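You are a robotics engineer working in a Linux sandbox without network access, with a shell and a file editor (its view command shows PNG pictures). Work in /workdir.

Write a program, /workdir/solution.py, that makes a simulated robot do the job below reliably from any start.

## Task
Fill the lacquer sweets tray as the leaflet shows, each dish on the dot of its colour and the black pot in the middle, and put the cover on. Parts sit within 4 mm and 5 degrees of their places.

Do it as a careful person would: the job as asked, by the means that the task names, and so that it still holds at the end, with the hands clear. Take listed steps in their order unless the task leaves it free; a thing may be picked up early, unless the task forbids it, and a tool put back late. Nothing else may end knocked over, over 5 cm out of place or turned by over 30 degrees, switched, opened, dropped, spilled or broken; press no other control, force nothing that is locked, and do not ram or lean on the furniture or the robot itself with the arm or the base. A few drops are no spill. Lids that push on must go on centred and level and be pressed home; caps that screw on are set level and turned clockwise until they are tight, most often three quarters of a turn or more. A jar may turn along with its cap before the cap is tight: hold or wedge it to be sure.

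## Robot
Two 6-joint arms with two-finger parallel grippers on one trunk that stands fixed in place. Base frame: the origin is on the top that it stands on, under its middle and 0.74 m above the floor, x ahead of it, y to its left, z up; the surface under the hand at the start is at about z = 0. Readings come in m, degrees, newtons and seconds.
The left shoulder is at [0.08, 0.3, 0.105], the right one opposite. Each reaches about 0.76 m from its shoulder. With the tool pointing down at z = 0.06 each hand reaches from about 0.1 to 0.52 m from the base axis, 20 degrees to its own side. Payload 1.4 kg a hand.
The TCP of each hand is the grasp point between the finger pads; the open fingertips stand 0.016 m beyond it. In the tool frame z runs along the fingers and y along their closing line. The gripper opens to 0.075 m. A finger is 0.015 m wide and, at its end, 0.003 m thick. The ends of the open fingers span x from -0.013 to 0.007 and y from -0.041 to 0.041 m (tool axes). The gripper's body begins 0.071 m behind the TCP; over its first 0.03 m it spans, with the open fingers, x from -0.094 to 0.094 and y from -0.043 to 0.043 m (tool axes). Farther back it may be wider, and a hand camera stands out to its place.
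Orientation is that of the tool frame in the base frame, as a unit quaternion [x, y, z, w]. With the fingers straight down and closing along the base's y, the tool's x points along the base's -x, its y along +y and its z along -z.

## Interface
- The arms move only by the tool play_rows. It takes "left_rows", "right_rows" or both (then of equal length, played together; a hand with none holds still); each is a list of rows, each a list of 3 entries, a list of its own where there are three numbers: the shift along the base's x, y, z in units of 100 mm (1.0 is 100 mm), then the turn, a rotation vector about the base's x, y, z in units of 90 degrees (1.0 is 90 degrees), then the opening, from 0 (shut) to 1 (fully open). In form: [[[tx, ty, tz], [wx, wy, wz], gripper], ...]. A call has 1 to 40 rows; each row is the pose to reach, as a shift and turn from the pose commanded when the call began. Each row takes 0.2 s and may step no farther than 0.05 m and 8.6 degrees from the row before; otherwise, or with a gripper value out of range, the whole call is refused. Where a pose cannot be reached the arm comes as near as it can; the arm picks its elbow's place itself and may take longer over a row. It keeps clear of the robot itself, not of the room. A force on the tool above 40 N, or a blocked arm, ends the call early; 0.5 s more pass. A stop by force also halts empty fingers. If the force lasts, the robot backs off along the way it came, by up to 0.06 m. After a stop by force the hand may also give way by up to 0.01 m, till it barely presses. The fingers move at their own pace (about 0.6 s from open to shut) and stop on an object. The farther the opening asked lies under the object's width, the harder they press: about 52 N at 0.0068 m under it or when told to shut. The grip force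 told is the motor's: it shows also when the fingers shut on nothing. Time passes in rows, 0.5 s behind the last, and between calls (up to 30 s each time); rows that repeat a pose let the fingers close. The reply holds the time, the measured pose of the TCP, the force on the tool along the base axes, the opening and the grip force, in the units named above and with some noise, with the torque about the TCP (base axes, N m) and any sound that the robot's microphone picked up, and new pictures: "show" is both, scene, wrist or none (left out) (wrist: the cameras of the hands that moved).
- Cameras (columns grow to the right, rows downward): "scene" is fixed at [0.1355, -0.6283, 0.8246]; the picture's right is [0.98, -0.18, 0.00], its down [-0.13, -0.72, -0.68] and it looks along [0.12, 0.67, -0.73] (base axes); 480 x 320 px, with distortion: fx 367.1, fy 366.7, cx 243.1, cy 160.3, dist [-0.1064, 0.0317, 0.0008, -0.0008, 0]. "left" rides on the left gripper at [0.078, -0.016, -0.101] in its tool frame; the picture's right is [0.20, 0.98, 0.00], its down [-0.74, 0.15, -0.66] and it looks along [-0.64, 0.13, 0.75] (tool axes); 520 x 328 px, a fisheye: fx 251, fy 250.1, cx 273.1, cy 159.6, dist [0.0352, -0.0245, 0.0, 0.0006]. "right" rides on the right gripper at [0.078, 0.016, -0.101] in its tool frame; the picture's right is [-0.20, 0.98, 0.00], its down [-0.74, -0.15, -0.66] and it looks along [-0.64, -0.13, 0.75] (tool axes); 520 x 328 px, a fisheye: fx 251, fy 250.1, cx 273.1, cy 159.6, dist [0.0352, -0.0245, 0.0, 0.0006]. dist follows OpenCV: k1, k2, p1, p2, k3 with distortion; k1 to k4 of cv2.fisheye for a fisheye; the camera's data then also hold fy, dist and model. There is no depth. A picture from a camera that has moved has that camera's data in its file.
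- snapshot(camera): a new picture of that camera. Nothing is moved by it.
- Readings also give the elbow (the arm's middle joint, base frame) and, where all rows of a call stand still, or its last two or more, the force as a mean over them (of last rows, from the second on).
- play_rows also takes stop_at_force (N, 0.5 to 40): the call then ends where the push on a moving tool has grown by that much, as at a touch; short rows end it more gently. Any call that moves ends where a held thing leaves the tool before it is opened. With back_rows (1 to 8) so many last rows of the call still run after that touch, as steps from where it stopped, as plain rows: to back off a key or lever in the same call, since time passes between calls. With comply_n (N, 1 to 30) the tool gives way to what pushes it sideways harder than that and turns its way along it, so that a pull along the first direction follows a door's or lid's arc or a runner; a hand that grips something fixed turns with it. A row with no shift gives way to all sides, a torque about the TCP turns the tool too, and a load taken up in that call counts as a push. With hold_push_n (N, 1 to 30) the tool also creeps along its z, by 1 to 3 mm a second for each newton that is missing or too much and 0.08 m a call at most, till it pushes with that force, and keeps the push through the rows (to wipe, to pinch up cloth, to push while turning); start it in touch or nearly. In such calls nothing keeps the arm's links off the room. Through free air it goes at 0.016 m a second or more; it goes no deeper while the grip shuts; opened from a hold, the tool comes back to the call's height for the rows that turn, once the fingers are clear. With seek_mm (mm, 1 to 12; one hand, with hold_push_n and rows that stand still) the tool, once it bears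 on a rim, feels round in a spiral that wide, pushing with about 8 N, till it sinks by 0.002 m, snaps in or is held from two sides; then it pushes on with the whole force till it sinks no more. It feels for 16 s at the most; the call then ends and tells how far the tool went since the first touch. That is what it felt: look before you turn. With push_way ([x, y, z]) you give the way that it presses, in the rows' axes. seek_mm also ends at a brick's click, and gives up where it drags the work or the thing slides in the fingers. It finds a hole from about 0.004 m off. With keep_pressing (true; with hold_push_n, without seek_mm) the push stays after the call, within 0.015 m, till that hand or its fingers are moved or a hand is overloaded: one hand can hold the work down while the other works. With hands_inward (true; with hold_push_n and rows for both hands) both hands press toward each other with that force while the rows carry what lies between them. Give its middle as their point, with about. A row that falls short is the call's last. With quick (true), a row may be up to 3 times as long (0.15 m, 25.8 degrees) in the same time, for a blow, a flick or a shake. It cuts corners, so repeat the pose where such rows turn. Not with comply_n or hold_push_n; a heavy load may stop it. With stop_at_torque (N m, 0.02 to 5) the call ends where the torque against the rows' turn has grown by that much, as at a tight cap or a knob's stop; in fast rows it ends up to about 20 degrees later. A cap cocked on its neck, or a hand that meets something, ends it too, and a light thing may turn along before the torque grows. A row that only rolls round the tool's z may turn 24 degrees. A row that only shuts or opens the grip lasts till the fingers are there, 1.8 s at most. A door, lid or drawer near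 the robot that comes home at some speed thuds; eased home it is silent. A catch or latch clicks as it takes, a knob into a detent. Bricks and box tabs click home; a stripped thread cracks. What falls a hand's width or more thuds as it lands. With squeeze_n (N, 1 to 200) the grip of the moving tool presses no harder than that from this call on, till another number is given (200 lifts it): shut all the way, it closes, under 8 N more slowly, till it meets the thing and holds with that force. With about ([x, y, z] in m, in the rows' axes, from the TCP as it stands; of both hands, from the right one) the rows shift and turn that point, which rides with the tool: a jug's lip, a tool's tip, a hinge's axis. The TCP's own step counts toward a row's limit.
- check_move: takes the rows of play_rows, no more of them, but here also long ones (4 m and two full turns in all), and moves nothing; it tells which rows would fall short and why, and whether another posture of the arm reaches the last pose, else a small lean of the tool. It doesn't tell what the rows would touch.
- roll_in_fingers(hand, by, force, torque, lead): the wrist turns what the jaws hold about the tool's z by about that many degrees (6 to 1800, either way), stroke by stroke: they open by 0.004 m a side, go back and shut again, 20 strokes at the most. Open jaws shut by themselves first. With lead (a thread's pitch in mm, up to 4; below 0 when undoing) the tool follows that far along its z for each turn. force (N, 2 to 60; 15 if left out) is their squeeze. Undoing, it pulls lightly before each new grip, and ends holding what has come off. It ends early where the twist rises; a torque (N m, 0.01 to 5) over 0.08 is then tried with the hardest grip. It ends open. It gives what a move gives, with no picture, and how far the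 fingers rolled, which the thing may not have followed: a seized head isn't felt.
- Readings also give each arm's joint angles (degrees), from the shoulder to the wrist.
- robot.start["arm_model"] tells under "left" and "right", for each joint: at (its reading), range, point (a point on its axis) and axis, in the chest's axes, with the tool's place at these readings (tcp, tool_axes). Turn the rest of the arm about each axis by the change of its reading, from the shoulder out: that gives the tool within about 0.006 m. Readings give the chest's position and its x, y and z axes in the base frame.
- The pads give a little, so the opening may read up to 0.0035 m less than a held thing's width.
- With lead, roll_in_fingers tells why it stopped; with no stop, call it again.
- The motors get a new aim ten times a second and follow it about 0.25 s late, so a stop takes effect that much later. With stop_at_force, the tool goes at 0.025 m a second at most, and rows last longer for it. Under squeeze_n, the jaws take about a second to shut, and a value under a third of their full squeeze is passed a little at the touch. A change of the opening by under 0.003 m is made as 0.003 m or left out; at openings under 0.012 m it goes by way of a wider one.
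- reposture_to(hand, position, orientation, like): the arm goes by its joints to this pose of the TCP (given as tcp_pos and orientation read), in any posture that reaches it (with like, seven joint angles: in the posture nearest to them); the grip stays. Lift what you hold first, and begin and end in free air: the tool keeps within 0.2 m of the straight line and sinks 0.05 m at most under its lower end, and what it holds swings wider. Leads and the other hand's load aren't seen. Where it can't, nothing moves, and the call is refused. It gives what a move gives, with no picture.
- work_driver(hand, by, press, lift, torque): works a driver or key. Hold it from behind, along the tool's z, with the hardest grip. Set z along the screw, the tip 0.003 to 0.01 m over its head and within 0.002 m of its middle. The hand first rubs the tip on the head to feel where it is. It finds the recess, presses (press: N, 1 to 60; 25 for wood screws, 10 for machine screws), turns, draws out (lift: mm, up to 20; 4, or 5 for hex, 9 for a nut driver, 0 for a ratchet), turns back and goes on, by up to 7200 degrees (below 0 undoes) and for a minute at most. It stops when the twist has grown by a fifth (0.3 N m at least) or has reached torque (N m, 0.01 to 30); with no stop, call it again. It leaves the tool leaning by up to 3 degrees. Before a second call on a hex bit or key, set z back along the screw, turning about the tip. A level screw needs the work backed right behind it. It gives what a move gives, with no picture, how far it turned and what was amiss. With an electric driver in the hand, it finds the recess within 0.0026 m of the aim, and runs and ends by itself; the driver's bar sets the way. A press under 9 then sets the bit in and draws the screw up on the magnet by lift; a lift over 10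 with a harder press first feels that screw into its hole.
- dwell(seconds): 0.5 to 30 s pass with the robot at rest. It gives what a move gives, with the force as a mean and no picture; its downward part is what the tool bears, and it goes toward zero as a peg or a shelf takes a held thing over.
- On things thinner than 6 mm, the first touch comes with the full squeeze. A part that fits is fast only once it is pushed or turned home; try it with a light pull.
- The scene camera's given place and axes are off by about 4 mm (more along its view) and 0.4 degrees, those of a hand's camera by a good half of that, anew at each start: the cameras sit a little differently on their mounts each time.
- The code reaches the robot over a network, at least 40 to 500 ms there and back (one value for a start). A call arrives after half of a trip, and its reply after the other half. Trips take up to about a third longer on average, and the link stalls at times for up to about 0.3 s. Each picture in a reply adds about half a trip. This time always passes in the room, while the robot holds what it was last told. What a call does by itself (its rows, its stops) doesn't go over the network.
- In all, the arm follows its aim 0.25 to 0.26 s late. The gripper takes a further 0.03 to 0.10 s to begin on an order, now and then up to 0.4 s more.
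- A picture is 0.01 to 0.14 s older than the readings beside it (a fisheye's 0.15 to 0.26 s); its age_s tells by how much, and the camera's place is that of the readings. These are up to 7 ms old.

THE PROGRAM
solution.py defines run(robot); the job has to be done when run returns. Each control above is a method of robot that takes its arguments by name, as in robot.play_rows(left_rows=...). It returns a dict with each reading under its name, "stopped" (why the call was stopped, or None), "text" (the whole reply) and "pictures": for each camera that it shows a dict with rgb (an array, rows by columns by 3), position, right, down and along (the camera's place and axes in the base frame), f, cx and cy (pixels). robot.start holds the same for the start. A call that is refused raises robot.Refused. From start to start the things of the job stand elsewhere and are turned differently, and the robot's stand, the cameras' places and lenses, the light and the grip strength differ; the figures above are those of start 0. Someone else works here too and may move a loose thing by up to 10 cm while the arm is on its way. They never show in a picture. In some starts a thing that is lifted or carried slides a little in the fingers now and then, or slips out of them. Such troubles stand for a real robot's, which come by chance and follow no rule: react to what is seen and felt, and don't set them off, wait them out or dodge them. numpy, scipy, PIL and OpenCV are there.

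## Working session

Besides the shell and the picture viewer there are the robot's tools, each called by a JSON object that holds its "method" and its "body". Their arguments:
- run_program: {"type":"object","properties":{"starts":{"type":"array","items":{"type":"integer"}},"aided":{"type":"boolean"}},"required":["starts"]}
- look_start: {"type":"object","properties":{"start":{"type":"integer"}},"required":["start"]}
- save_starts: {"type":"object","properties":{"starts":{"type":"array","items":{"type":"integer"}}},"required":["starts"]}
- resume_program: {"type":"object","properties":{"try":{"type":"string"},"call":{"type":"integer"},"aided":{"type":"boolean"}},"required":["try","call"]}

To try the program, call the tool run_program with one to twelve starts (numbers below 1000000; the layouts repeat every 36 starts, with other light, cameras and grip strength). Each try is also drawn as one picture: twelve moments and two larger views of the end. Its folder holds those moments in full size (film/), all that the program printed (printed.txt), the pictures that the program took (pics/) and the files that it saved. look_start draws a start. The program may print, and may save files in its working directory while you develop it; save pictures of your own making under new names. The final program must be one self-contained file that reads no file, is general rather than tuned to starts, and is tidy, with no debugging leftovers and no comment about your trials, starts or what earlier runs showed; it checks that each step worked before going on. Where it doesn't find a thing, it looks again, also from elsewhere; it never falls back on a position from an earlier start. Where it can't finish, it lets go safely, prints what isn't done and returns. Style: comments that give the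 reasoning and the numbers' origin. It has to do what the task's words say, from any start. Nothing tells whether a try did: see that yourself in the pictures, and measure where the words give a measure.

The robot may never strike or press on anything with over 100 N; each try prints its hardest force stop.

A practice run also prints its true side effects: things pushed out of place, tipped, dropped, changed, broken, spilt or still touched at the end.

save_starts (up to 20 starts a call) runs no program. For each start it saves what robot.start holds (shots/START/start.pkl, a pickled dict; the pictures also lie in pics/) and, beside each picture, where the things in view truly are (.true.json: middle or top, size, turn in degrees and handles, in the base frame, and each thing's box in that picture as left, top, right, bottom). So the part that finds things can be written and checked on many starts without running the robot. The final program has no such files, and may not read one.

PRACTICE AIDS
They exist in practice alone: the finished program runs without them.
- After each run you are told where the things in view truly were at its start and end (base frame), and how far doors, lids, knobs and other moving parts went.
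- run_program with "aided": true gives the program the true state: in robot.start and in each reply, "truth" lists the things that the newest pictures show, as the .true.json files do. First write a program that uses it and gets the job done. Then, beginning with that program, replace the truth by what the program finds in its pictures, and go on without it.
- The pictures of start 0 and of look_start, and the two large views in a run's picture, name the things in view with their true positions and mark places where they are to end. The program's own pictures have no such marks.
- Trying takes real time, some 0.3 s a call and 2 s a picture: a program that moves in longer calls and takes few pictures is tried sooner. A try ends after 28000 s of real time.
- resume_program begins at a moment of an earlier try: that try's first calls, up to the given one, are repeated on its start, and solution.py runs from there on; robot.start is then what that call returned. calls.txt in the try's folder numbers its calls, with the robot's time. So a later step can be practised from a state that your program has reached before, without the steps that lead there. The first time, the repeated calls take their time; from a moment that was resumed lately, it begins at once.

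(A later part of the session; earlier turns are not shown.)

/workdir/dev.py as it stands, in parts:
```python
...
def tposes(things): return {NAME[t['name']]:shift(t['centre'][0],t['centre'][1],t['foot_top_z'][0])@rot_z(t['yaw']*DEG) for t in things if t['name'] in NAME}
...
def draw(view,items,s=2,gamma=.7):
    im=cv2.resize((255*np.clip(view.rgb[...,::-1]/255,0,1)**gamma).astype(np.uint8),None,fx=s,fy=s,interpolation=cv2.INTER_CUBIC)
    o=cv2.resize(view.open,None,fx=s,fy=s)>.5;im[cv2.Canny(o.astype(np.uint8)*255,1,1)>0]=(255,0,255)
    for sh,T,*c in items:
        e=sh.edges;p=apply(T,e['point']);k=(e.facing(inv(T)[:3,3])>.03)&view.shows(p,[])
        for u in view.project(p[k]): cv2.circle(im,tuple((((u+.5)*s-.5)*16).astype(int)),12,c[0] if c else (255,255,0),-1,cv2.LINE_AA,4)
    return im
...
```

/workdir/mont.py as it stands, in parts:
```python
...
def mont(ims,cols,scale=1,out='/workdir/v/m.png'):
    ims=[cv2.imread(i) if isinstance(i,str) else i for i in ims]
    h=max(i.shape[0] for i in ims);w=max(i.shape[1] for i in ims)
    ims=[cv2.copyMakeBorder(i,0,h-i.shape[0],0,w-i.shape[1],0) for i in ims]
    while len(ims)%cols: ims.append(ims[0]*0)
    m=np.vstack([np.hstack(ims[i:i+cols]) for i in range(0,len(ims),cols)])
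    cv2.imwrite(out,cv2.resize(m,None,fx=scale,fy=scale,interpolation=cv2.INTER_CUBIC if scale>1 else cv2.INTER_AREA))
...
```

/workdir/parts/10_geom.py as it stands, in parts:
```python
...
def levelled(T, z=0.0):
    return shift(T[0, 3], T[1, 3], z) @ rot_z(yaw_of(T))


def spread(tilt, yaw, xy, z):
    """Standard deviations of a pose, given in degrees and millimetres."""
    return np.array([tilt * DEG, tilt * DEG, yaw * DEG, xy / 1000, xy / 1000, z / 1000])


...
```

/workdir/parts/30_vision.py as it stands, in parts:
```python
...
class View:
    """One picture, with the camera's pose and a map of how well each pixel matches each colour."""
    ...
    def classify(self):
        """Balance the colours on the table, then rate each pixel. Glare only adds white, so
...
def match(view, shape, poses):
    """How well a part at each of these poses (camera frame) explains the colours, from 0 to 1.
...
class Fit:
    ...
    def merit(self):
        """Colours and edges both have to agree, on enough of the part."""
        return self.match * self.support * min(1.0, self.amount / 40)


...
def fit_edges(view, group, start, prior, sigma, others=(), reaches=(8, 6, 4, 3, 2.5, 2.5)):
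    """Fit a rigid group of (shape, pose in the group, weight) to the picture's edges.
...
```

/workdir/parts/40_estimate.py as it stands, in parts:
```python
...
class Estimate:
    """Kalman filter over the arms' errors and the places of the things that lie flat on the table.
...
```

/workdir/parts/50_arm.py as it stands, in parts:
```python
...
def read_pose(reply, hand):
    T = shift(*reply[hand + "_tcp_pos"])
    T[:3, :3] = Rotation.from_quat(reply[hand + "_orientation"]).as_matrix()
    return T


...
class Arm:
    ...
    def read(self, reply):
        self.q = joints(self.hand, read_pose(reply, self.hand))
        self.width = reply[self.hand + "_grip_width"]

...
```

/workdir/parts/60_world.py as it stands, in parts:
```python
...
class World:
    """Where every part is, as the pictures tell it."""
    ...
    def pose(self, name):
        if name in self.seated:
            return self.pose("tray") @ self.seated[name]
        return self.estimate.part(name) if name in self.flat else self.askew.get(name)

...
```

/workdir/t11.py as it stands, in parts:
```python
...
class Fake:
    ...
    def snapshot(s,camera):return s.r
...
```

```bash
cd /workdir && cat parts/60_world.py dev.py t11.py solution.py mont.py
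```

```text
# ---------------------------------------------------------------- keeping track of the parts


class World:
    """Where every part is, as the pictures tell it."""

    def __init__(self, estimate):
        self.estimate = estimate
        self.flat = set()    # parts that lie flat on the table, with their places in the estimate
        self.askew = {}      # poses of the parts that do not
        self.seated = {}     # poses, in the tray's frame, of the parts that are in their places
        self.rng = np.random.default_rng(0)

    def pose(self, name):
        if name in self.seated:
            return self.pose("tray") @ self.seated[name]
        return self.estimate.part(name) if name in self.flat else self.askew.get(name)

    def known(self):
        return [*sorted(self.flat), *self.askew, *self.seated]

    def forget(self, name):
        self.flat.discard(name)
        self.askew.pop(name, None)
        self.seated.pop(name, None)

    def lay(self, name, T):
        self.forget(name)
        self.flat.add(name)
        self.estimate.put(name, T)

    def model(self, name):
        """The shape to search for and the group to fit. Seated parts move with the tray and hide
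        most of it, so they join its group."""
        if name != "tray":
            return SHAPES[name], [(SHAPES[name], np.eye(4), 1.0)]
        shape = tray_shape([part for part in self.seated if part in DOTS])
        return shape, [(shape, np.eye(4), 1.0)] + [(SHAPES[part], T, 0.3) for part, T in self.seated.items()]

    def screens(self, view, name):
        """The other things, which may stand in front of a part."""
        skip = {name, *self.seated} if name == "tray" else {name}
        return view.carried + [(SHAPES[other], inv(view.pose) @ self.pose(other))
                               for other in self.known() if other not in skip]

    def refine(self, view, name, T, sigma, scatter=None):
        """Fit a part near the pose T (camera frame), after a rough search if a scatter is given."""
        shape, group = self.model(name)
        start = T if scatter is None else search(view, shape, [T], scatter, self.rng)[0]
        fit = fit_edges(view, group, start, T, sigma, self.screens(view, name))
        fit.match = match(view, shape, fit.pose[None])[0]
        return fit

    def track(self, view, name):
        """Fit a part where it is expected; None if it is not there."""
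        T = inv(view.pose) @ self.pose(name)
        sigma = spread(2, 6, 15, 6) if name in self.flat else spread(8, 8, 15, 10)
        fit = self.refine(view, name, T, sigma)
        if fit.support < 0.65:
            fit = max(fit, self.refine(view, name, T, sigma, spread(0.7, 5, 8, 2)), key=lambda f: f.amount)
        return fit if fit.support > 0.45 and fit.amount > 15 and fit.match > 0.15 else None

    def detect(self, view, name, fallen=False):
        """The best fit of a part anywhere in the picture, or None. A part that has fallen may lie
        on the tray or lean on something."""
        shape, group = self.model(name)
        ignore = np.zeros(view.open.shape, bool)
        if name not in ("tray", "cover"):
            for other in ["cover", "leaflet"] + ([] if fallen else ["tray"]):
                if self.pose(other) is not None:
                    ignore |= view.mask(SHAPES[other].solids[0], inv(view.pose) @ self.pose(other), 0)
        best, back = None, inv(view.pose)
        for points in blobs(view, name, ignore):
            seeds = np.zeros((500, 6))
            seeds[:, 2] = self.rng.uniform(-np.pi, np.pi, len(seeds))
            # The blob may be the whole part or only its rim, so try its middle as well as its points.
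            seeds[:, 3:5] = points[self.rng.integers(len(points), size=len(seeds))]
            seeds[::2, 3:5] = points.mean(0) + self.rng.normal(size=(250, 2)) * 0.3 * shape.radius
            seeds[:, 5] = self.rng.uniform(0, 0.045, len(seeds)) * fallen
            scatter = spread(10, 12, 10, 8) if fallen else spread(0.7, 12, 200 * shape.radius, 3)
            T, score = search(view, shape, back @ to_pose(seeds), scatter, self.rng)
            if score < 0.25:
                continue
            prior = T if fallen else back @ levelled(view.pose @ T)
            sigma = spread(15, 10, 20, 20) if fallen else spread(2, 10, 30, 10)
            fit = fit_edges(view, group, T, prior, sigma, view.carried, reaches=(6, 4, 3, 2.5))
            fit.match = match(view, shape, fit.pose[None])[0]
            if best is None or fit.merit() > best.merit():
                best = fit
        return best if best is not None and best.merit() > 0.2 else None

    def record(self, view, name, fit):
        """Enter a fit: as another look at a part, as its new place, or as a pose off the table."""
        T = view.pose @ fit.pose
        if view.hand is None:  # the scene camera is good for a rough place only
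            self.lay(name, T)
            return
        if not (name in self.flat and self.estimate.observe(name, view.hand, view.q, fit)):
            self.lay(name, T)
            if not self.estimate.observe(name, view.hand, view.q, fit) and name != "tray":
                self.flat.discard(name)
                self.askew[name] = T
        view.pose = self.estimate.camera(view.hand, view.q)

    def in_sight(self, view, name):
        """The share of a part's outline that should show in this picture, if it is near enough."""
        T = inv(view.pose) @ self.pose(name)
        if np.linalg.norm(T[:3, 3]) > 0.45:
            return 0.0
        shape = SHAPES[name]
        return view.shows(apply(T, at_height(shape.outline, shape.height)), self.screens(view, name)).mean()

    def update(self, view, name):
        """Find a part in this picture, where it was or elsewhere; tell whether it was found."""
        fit = self.track(view, name) if self.pose(name) is not None else None
        if fit is None:
            fit = self.detect(view, name)
        if fit is not None:
            self.record(view, name, fit)
        return fit is not None

    def glance(self, view, skip):
        """Check on whatever else is in plain sight, since someone may have moved it."""
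        for name in sorted(self.flat - set(skip)):
            if self.in_sight(view, name) > 0.7:
                self.update(view, name)

    def take_stock(self, views, names):
        """Find parts in a set of pictures. The best find says where a part is; the other finds
        that agree with it calibrate the arms."""
        for name in names:
            finds = []
            for view in views:
                if view.hand is not None:
                    view.pose = self.estimate.camera(view.hand, view.q)
                fit = self.detect(view, name)
                if fit is not None:
                    finds.append((view, fit, view.pose @ fit.pose))
            if not finds:
                continue
            finds.sort(key=lambda find: -find[1].merit())
            best = finds[0][2]
            self.lay(name, best)
            for view, fit, T in finds:
                distance, angle = gap(T @ nearest_turn(name, T, best), best)
                if view.hand is not None and distance < 0.05 and angle < 15 * DEG:
                    self.estimate.arrive(view.hand, view.q)
                    self.estimate.observe(name, view.hand, view.q, fit)

    def find_leaflet(self, views):
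        """It only has to be kept clear of, so a coarse grid over the far side of the table will do."""
        grid = np.array([(0, 0, yaw * DEG, x, y, 0) for yaw in range(-114, -65, 6)
                         for x in np.arange(0.52, 0.74, 0.01) for y in np.arange(-0.4, 0.4, 0.02)])
        poses = to_pose(grid)
        scores = sum(match(view, SHAPES["leaflet"], inv(view.pose) @ poses) ** 2 for view in views)
        if scores.max() > 0.15:
            self.askew["leaflet"] = poses[scores.argmax()]


import glob,pickle,time,sys
for _f in sorted(glob.glob('/workdir/parts/*.py')): exec(compile(open(_f).read(),_f,'exec'))
from mont import mont
np.set_printoptions(precision=2,suppress=True,linewidth=170,sign=' ',floatmode='fixed')
NAME={'lacquer sweets tray':'tray','melon seed pot':'pot','lacquer cover':'cover','leaflet':'leaflet',**{c+' sweets dish':c for c in DOTS}}
def tposes(things): return {NAME[t['name']]:shift(t['centre'][0],t['centre'][1],t['foot_top_z'][0])@rot_z(t['yaw']*DEG) for t in things if t['name'] in NAME}
def toolpose(r,h):
    T=shift(*r[h+'_tcp_pos']);T[:3,:3]=Rotation.from_quat(r[h+'_orientation']).as_matrix();return T
def draw(view,items,s=2,gamma=.7):
    im=cv2.resize((255*np.clip(view.rgb[...,::-1]/255,0,1)**gamma).astype(np.uint8),None,fx=s,fy=s,interpolation=cv2.INTER_CUBIC)
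    o=cv2.resize(view.open,None,fx=s,fy=s)>.5;im[cv2.Canny(o.astype(np.uint8)*255,1,1)>0]=(255,0,255)
    for sh,T,*c in items:
        e=sh.edges;p=apply(T,e['point']);k=(e.facing(inv(T)[:3,3])>.03)&view.shows(p,[])
        for u in view.project(p[k]): cv2.circle(im,tuple((((u+.5)*s-.5)*16).astype(int)),12,c[0] if c else (255,255,0),-1,cv2.LINE_AA,4)
    return im
def mmdeg(v): return np.r_[v[:3]/DEG,v[3:]*1e3]
exec(open('dev.py').read())
class Fake:
    def __init__(s,st):s.start=st
    def reposture_to(s,**k):return s.start
    def snapshot(s,camera):return s.r
for d in sys.argv[1:]:
    log=pickle.load(open(d+'/log.pkl','rb'));st=log[0]['start'];rb=Fake(st);tp=tposes(st['truth'])
    est=Estimate({h:inv(read_pose(st,h))@View(st['pictures'][h]).read for h in HANDS});arms={h:Arm(rb,h,est) for h in HANDS};w=World(est);views=[]
    for r in log[1:]:
        if r['tag']=='survey':rb.r=r;views.append(arms[r['hand']].snapshot())
        if r['tag']=='scene':views.append(View(r['pictures']['scene']).classify())
    od=w.detect;got={}
    def det(v,n,**k):
        f=od(v,n,**k)
        if f:
            T=v.pose@f.pose;e=gap(T@nearest_turn(n,T,tp[n]),tp[n]);got.setdefault(n,[]).append('%d:%.2f%s'%(views.index(v),f.merit(),'X' if e[0]>.05 else 'y' if e[1]>.3 else ''))
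        return f
    w.detect=det;t0=time.time()
    w.take_stock(views,['tray','cover']);w.find_leaflet(views);w.take_stock(views,STEPS[:-1]);print(d,'%.1fs'%(time.time()-t0),est.offsets('left')/DEG,est.offsets('right')/DEG)
    tp['leaflet']=tp['leaflet']@shift(y=-.0965)
    for n in tp:
        T=w.pose(n);print('  %-7s'%n,None if T is None else mmdeg(to_vector(inv(tp[n])@T@nearest_turn(n,T,tp[n])))[2:5],*got.get(n,[]))
exec(open('/workdir/dev.py').read().replace('from mont import mont',''))
def run(robot):
    tr=tposes(robot.start['truth']);log=[dict(start=robot.start)];cmd={};grip={'left':1,'right':1}
    for h in SIDE:
        cmd[h]=toolpose(robot.start,h);cmd[h][2,3]=0.14
        robot.reposture_to(hand=h,position=cmd[h][:3,3].tolist(),orientation=Rotation.from_matrix(cmd[h][:3,:3]).as_quat().tolist())
    def play(h,Ts,tag,show='none',hold=2):
        C=cmd[h];Ts=list(Ts)+[Ts[-1]]*hold
        rows=[[((T[:3,3]-C[:3,3])*10).tolist(),(to_vector(T@inv(C))[:3]/(np.pi/2)).tolist(),grip[h]] for T in Ts]
        r=robot.play_rows(**{h+'_rows':rows},show=show);r['prev']=C;cmd[h]=Ts[-1]
        r['cmd']=cmd[h];r['hand']=h;r['tag']=tag;log.append(r)
        if r['stopped']:print(tag,r['stopped'])
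    def go(h,T,tag,show='wrist'):
        a,b=joints(h,cmd[h]),joints(h,T)
        if (b<LOWEST).any() or (b>HIGHEST).any(): return False
        for n in range(2,37):
            Ts=[forward(h,a+(b-a)*s) for s in np.linspace(0,1,n+1)]
            if all(np.linalg.norm(x[:3,3]-y[:3,3])<.04 and np.linalg.norm(to_vector(inv(x)@y)[:3])<.13 for x,y in zip(Ts,Ts[1:])):break
        play(h,Ts[1:],tag,show);return True
    def polar(h,az,r,z): return shift(*foot(h)[:2],z)@rot_z(az*DEG)@shift(r)@DOWN
    for h in SIDE:
        for az in (-70,-25,20,65): go(h,polar(h,az*SIDE[h],.16,.15),'survey')
    log.append(dict(robot.snapshot(camera='scene'),tag='scene',hand=None))
    rng=np.random.default_rng(0);h='right';n=0
    for name,count,z in (('cover',6,.135),('tray',30,.09)):
        p=tr[name][:3,3];az=np.arctan2(*(p-foot(h))[1::-1]);n=0
        go(h,polar(h,az/DEG,.28,.15),'via','none')
        for _ in range(500):
            T=shift(*p[:2]+rng.normal(size=2)*.015,z+rng.uniform(-.005,.03))@rot_z(az+rng.uniform(-1.9,1.9))@shift(-.03)@DOWN@rot_y(rng.normal()*.15)@rot_x(rng.normal()*.1)
            if go(h,T,'near '+name):n+=1
            if n>=count:break
        go(h,polar(h,az/DEG,.28,.15),'via','none')
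    pickle.dump(log,open('log.pkl','wb'))
import sys,cv2,numpy as np
def mont(ims,cols,scale=1,out='/workdir/v/m.png'):
    ims=[cv2.imread(i) if isinstance(i,str) else i for i in ims]
    h=max(i.shape[0] for i in ims);w=max(i.shape[1] for i in ims)
    ims=[cv2.copyMakeBorder(i,0,h-i.shape[0],0,w-i.shape[1],0) for i in ims]
    while len(ims)%cols: ims.append(ims[0]*0)
    m=np.vstack([np.hstack(ims[i:i+cols]) for i in range(0,len(ims),cols)])
    cv2.imwrite(out,cv2.resize(m,None,fx=scale,fy=scale,interpolation=cv2.INTER_CUBIC if scale>1 else cv2.INTER_AREA))
if __name__=='__main__': mont(sys.argv[3:],int(sys.argv[1]),float(sys.argv[2]))
```

```bash
cd /workdir && python3 mont.py 2 1.5 start0/pics/000_scene.png start0/pics/000_right.png shots/15/pics/000_scene.png shots/31/pics/000_scene.png && ls runs/008_start31 runs/008_start31/pics | head -30; cat t4.py; cat shots/0/pics/000_scene.true.json | head -c 1800
```

```text
runs/008_start31:
calls.txt
film
film.png
log.pkl
pics
printed.txt
solution.py

runs/008_start31/pics:
000_left.json
000_left.png
000_right.json
000_right.png
000_scene.json
000_scene.png
003_left.json
003_left.png
005_left.json
005_left.png
006_left.json
006_left.png
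008_left.json
008_left.png
009_right.json
009_right.png
011_right.json
011_right.png
012_right.json
012_right.png
import sys;sys.path.insert(0,'src')
from kin import *;from truthlib import *
LO=np.radians([-140,-85,28,-84,-80,-112]);HI=np.radians([140,115,170,84,80,112])
def ok(h,T):
    q=ik(h,T);return q is not None and (q>LO).all() and (q<HI).all()
D=np.diag([-1.,1,-1])
def G(flip,t,z): return pose(Rz(flip)@D@Ry(np.radians(t)),[0,0,z])
up=lambda T,d:pose(np.eye(3),[0,0,d])@T
order=['red','yellow','green','orange','blue','white']
tl=[0,10,-10,20,-20,30,-30,40,-40,50,-50]
for i in range(36):
    d=truth(i);tt=d['lacquer sweets tray'];Tt=pose(Rz(np.radians(tt['yaw'])),tt['centre'][:2]+[0]);s=''
    for k,n in enumerate(order+['pot','cover']):
        t=d.get({'pot':'melon seed pot','cover':'lacquer cover'}.get(n,n+' sweets dish'))
        if t is None: s+='   ?     ';continue
        P=pose(Rz(np.radians(t['yaw'])),t['centre'][:2]+[0])
        if k<6: S=[Tt@pose(Rz(k*np.pi/3),[0,0,.006])@pose(np.eye(3),[0,.058,0])];fl=[0,np.pi];z=.03;lift=.04
        else: S=[Tt@pose(Rz(j*np.pi/3),[0,0,.006]) for j in range(6)];fl=np.arange(6)*np.pi/3 if k==6 else np.arange(12)*np.pi/6;z=.055 if k==6 else .08;lift=.04 if k==6 else .06
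        pick=lambda h,g:ok(h,P@g) and ok(h,up(P@g,.01))
        put=lambda h,g:any(ok(h,x@g) and ok(h,up(x@g,lift)) for x in S)
        f=lambda c:next((abs(a) for a in tl for h in SIDE for b in fl if c(h,G(b,a,z))),99)
        s+='%2d/%2d/%2d '%(f(pick),f(put),f(lambda h,g:pick(h,g) and put(h,g)))
    print('%2d'%i,s.replace(' 0',' .'))
{"time_s": 0.0, "things": [{"name": "lacquer sweets tray", "centre": [0.349, 0.096, 0.012], "size": [0.238, 0.206, 0.023], "yaw": -87.0, "tilt": 0, "foot_top_z": [0.0, 0.023], "box": [228, 138, 302, 167]}, {"name": "red sweets dish", "centre": [0.184, 0.213, 0.018], "size": [0.094, 0.056, 0.036], "yaw": -88.0, "tilt": 0, "foot_top_z": [0.0, 0.036], "box": [198, 128, 219, 155]}, {"name": "yellow sweets dish", "centre": [0.142, 0.032, 0.018], "size": [0.094, 0.056, 0.036], "yaw": 138.0, "tilt": 0, "foot_top_z": [0.0, 0.036], "box": [181, 177, 211, 206]}, {"name": "green sweets dish", "centre": [0.294, 0.319, 0.018], "size": [0.094, 0.056, 0.036], "yaw": -100.0, "tilt": 0, "foot_top_z": [0.0, 0.036], "box": [228, 105, 244, 129]}, {"name": "orange sweets dish", "centre": [0.44, 0.314, 0.018], "size": [0.094, 0.056, 0.036], "yaw": -154.0, "tilt": 0, "foot_top_z": [0.0, 0.036], "box": [269, 104, 294, 126]}, {"name": "blue sweets dish", "centre": [0.068, -0.151, 0.018], "size": [0.094, 0.056, 0.036], "yaw": 24.0, "tilt": 0, "foot_top_z": [0.0, 0.036], "box": [155, 229, 190, 264]}, {"name": "white sweets dish", "centre": [0.183, 0.416, 0.018], "size": [0.094, 0.056, 0.036], "yaw": -77.0, "tilt": 0, "foot_top_z": [0.0, 0.036], "box": [191, 90, 212, 112]}, {"name": "melon seed pot", "centre": [0.55, 0.141, 0.028], "size": [0.058, 0.05, 0.056], "yaw": -99.0, "tilt": 0, "foot_top_z": [0.0, 0.056], "box": [316, 129, 336, 154]}, {"name": "lacquer cover",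 "centre": [0.4, -0.198, 0.045], "size": [0.227, 0.197, 0.09], "yaw": -112.0, "tilt": 0, "foot_top_z": [0.0, 0.09], "box": [270, 205, 353, 291]}, {"name": "leaflet", "centre": [0.706, 0.05, 0.133], "size": [0.42, 0.193, 0.265], "yaw": -93.0, "tilt": 0, "foot_top_z": [0.0, 0.265], "box": [331, 49, 470, 221]}]}
```

View /workdir/v/m.png

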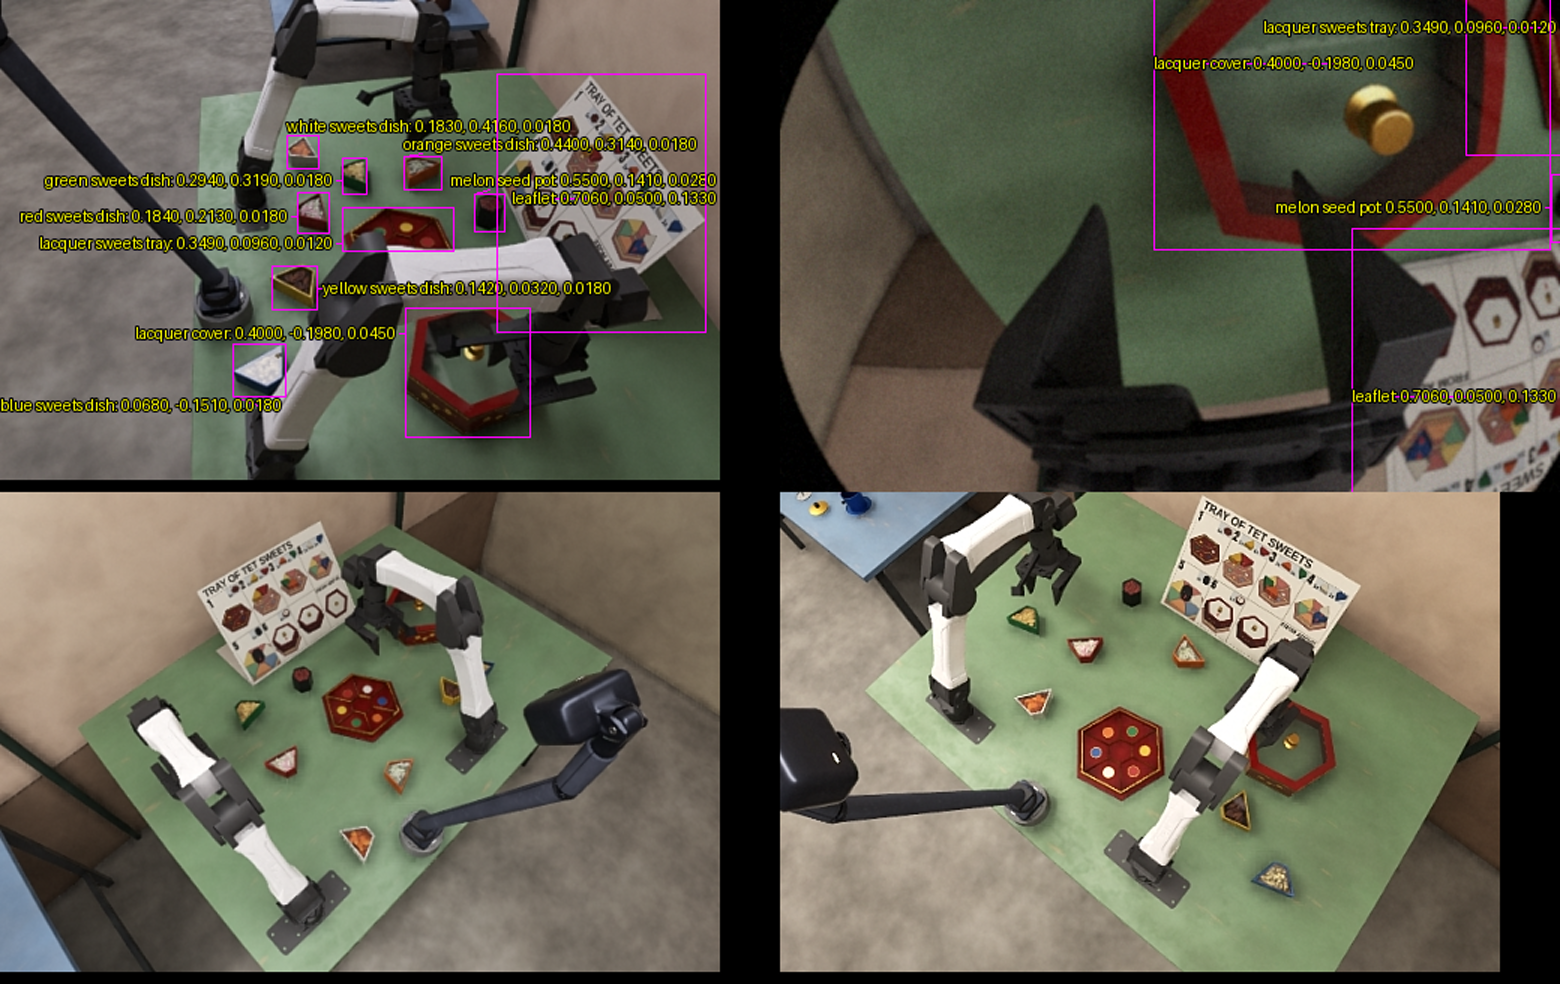

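```bash
cd /workdir && python3 - <<'E'
import re
p='parts/60_world.py';s=open(p).read()
old=s[s.index("            prior = T if fallen else back @ levelled(view.pose @ T)"):s.index("        return best if best is not None and best.merit() > 0.2 else None")]
new='''            sigma = spread(15, 10, 20, 20) if fallen else spread(2, 10, 30, 10)
            for twin in shape.twins if name in DOTS else shape.twins[:1]:
                prior = (T if fallen else back @ levelled(view.pose @ T)) @ twin
                fit = fit_edges(view, group, T @ twin, prior, sigma, view.carried, reaches=(6, 4, 3, 2.5))
                fit.match = match(view, shape, fit.pose[None])[0]
                if best is None or fit.merit() > best.merit():
                    best = fit
'''
s=s.replace(old,new);open(p,'w').write(s)
E
python3 t11.py runs/008_start15 runs/008_start25 runs/008_start31
```

```text
runs/008_start15 17.6s [ 0.80 -0.48  0.53  1.89 -1.45  1.11] [-0.06 -1.31  0.02  2.10 -0.79 -2.68]
  tray    [-1.50  5.87 -2.57] 4:0.64 5:0.64 6:0.70 8:0.47
  red     [ 0.20 -5.46 -3.37] 0:0.34y 1:0.40 2:0.49
  yellow  [-1.26 10.79  2.17] 5:0.57 6:0.71 7:0.59 8:0.32
  green   [ 1.81 10.09 -2.99] 2:0.41 8:0.25
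  orange  [-1.39  2.38  3.43] 1:0.39 4:0.52 5:0.44 8:0.23X
  blue    [-1.15 14.42  0.27] 5:0.53 6:0.55 7:0.54
  white   [ 1.91 -8.07 -1.06] 0:0.72 1:0.61 8:0.58
  pot     [ 2.19 -8.92 -0.07] 4:0.29 6:0.44
  cover   [-1.30 -6.04 14.92] 5:0.49 7:0.41 8:0.34
  leaflet [ 1.00 -4.43  6.41]
runs/008_start25 21.6s [ 0.72 -0.34  0.33  4.59 -1.49 -2.65] [ 0.15 -0.07  1.27  1.18  1.23 -1.20]
  tray    [  1.03 -13.04   1.93] 0:0.25X 1:0.52 4:0.68 5:0.49 6:0.39
  red     [ 1.33 -3.03 17.99] 0:0.44
  yellow  [ 1.06  7.28  9.79] 4:0.61 5:0.61 6:0.65 8:0.40
  green   [  1.06 -14.01   9.95] 0:0.38 1:0.33 2:0.33 5:0.25y
  orange  [  0.85   7.56 -16.02] 0:0.53 1:0.50 2:0.30 4:0.46 5:0.36
  blue    [  0.88   2.89  11.44] 6:0.83 7:0.52 8:0.34
  white   [  0.53  15.06  17.12] 1:0.78 2:0.81 3:0.84 8:0.31X
  pot     [ -1.31  -8.46 -16.99] 2:0.39
  cover   [ -0.29  -4.40 -16.34] 4:0.29 8:0.20
  leaflet [  1.00   1.88 -11.48]
runs/008_start31 24.9s [ 2.65 -0.81  0.13  2.10  1.60 -7.49] [-1.13 -0.42  0.15  2.71  0.95  1.62]
  tray    [-0.38  8.50  4.99] 0:0.52X 1:0.52 4:0.77 5:0.65 6:0.31 8:0.47
  red     [ 0.28 -0.13 -8.37] 0:0.34 1:0.41 2:0.53 5:0.24
  yellow  [ 0.10 11.88 -5.84] 4:0.25 5:0.63 6:0.63 7:0.60 8:0.24
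  green   [ 1.39 -1.90 11.15] 0:0.40 2:0.27 3:0.41 5:0.41 8:0.24
  orange  [  62.43 -137.10 -210.13] 1:0.23X 2:0.22X
  blue    [-0.26 -1.39 16.40] 5:0.59 6:0.68 7:0.51
  white   [  0.26   1.78 -10.98] 0:0.70 1:0.61
  pot     [ 3.10 -3.52  1.95] 0:0.35 2:0.48
  cover   [ -0.03   3.97 -10.27] 4:0.25 5:0.25 7:0.31 8:0.71
  leaflet [-1.00 -3.55  7.55]
```

```bash
cd /workdir && cat > t12.py <<'E'
exec(open('t11.py').read().split('for d in sys.argv')[0])
d=sys.argv[1]
log=pickle.load(open(d+'/log.pkl','rb'));st=log[0]['start'];rb=Fake(st);tp=tposes(st['truth'])
est=Estimate({h:inv(read_pose(st,h))@View(st['pictures'][h]).read for h in HANDS});arms={h:Arm(rb,h,est) for h in HANDS};w=World(est);views=[]
for r in log[1:]:
    if r['tag']=='survey':rb.r=r;views.append(arms[r['hand']].snapshot())
    if r['tag']=='scene':views.append(View(r['pictures']['scene']).classify())
mont([draw(v,[],1) for v in views],3)
print({k:v[:2,3] for k,v in tp.items()})
E
python3 t12.py runs/008_start31
```

```text
{'tray': array([ 0.23, -0.08]), 'red': array([ 0.38,  0.16]), 'yellow': array([ 0.28, -0.38]), 'green': array([ 0.36,  0.35]), 'orange': array([ 0.53, -0.05]), 'blue': array([ 0.22, -0.53]), 'white': array([ 0.19,  0.15]), 'pot': array([ 0.59,  0.18]), 'cover': array([ 0.48, -0.39]), 'leaflet': array([ 0.73, -0.10])}
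```

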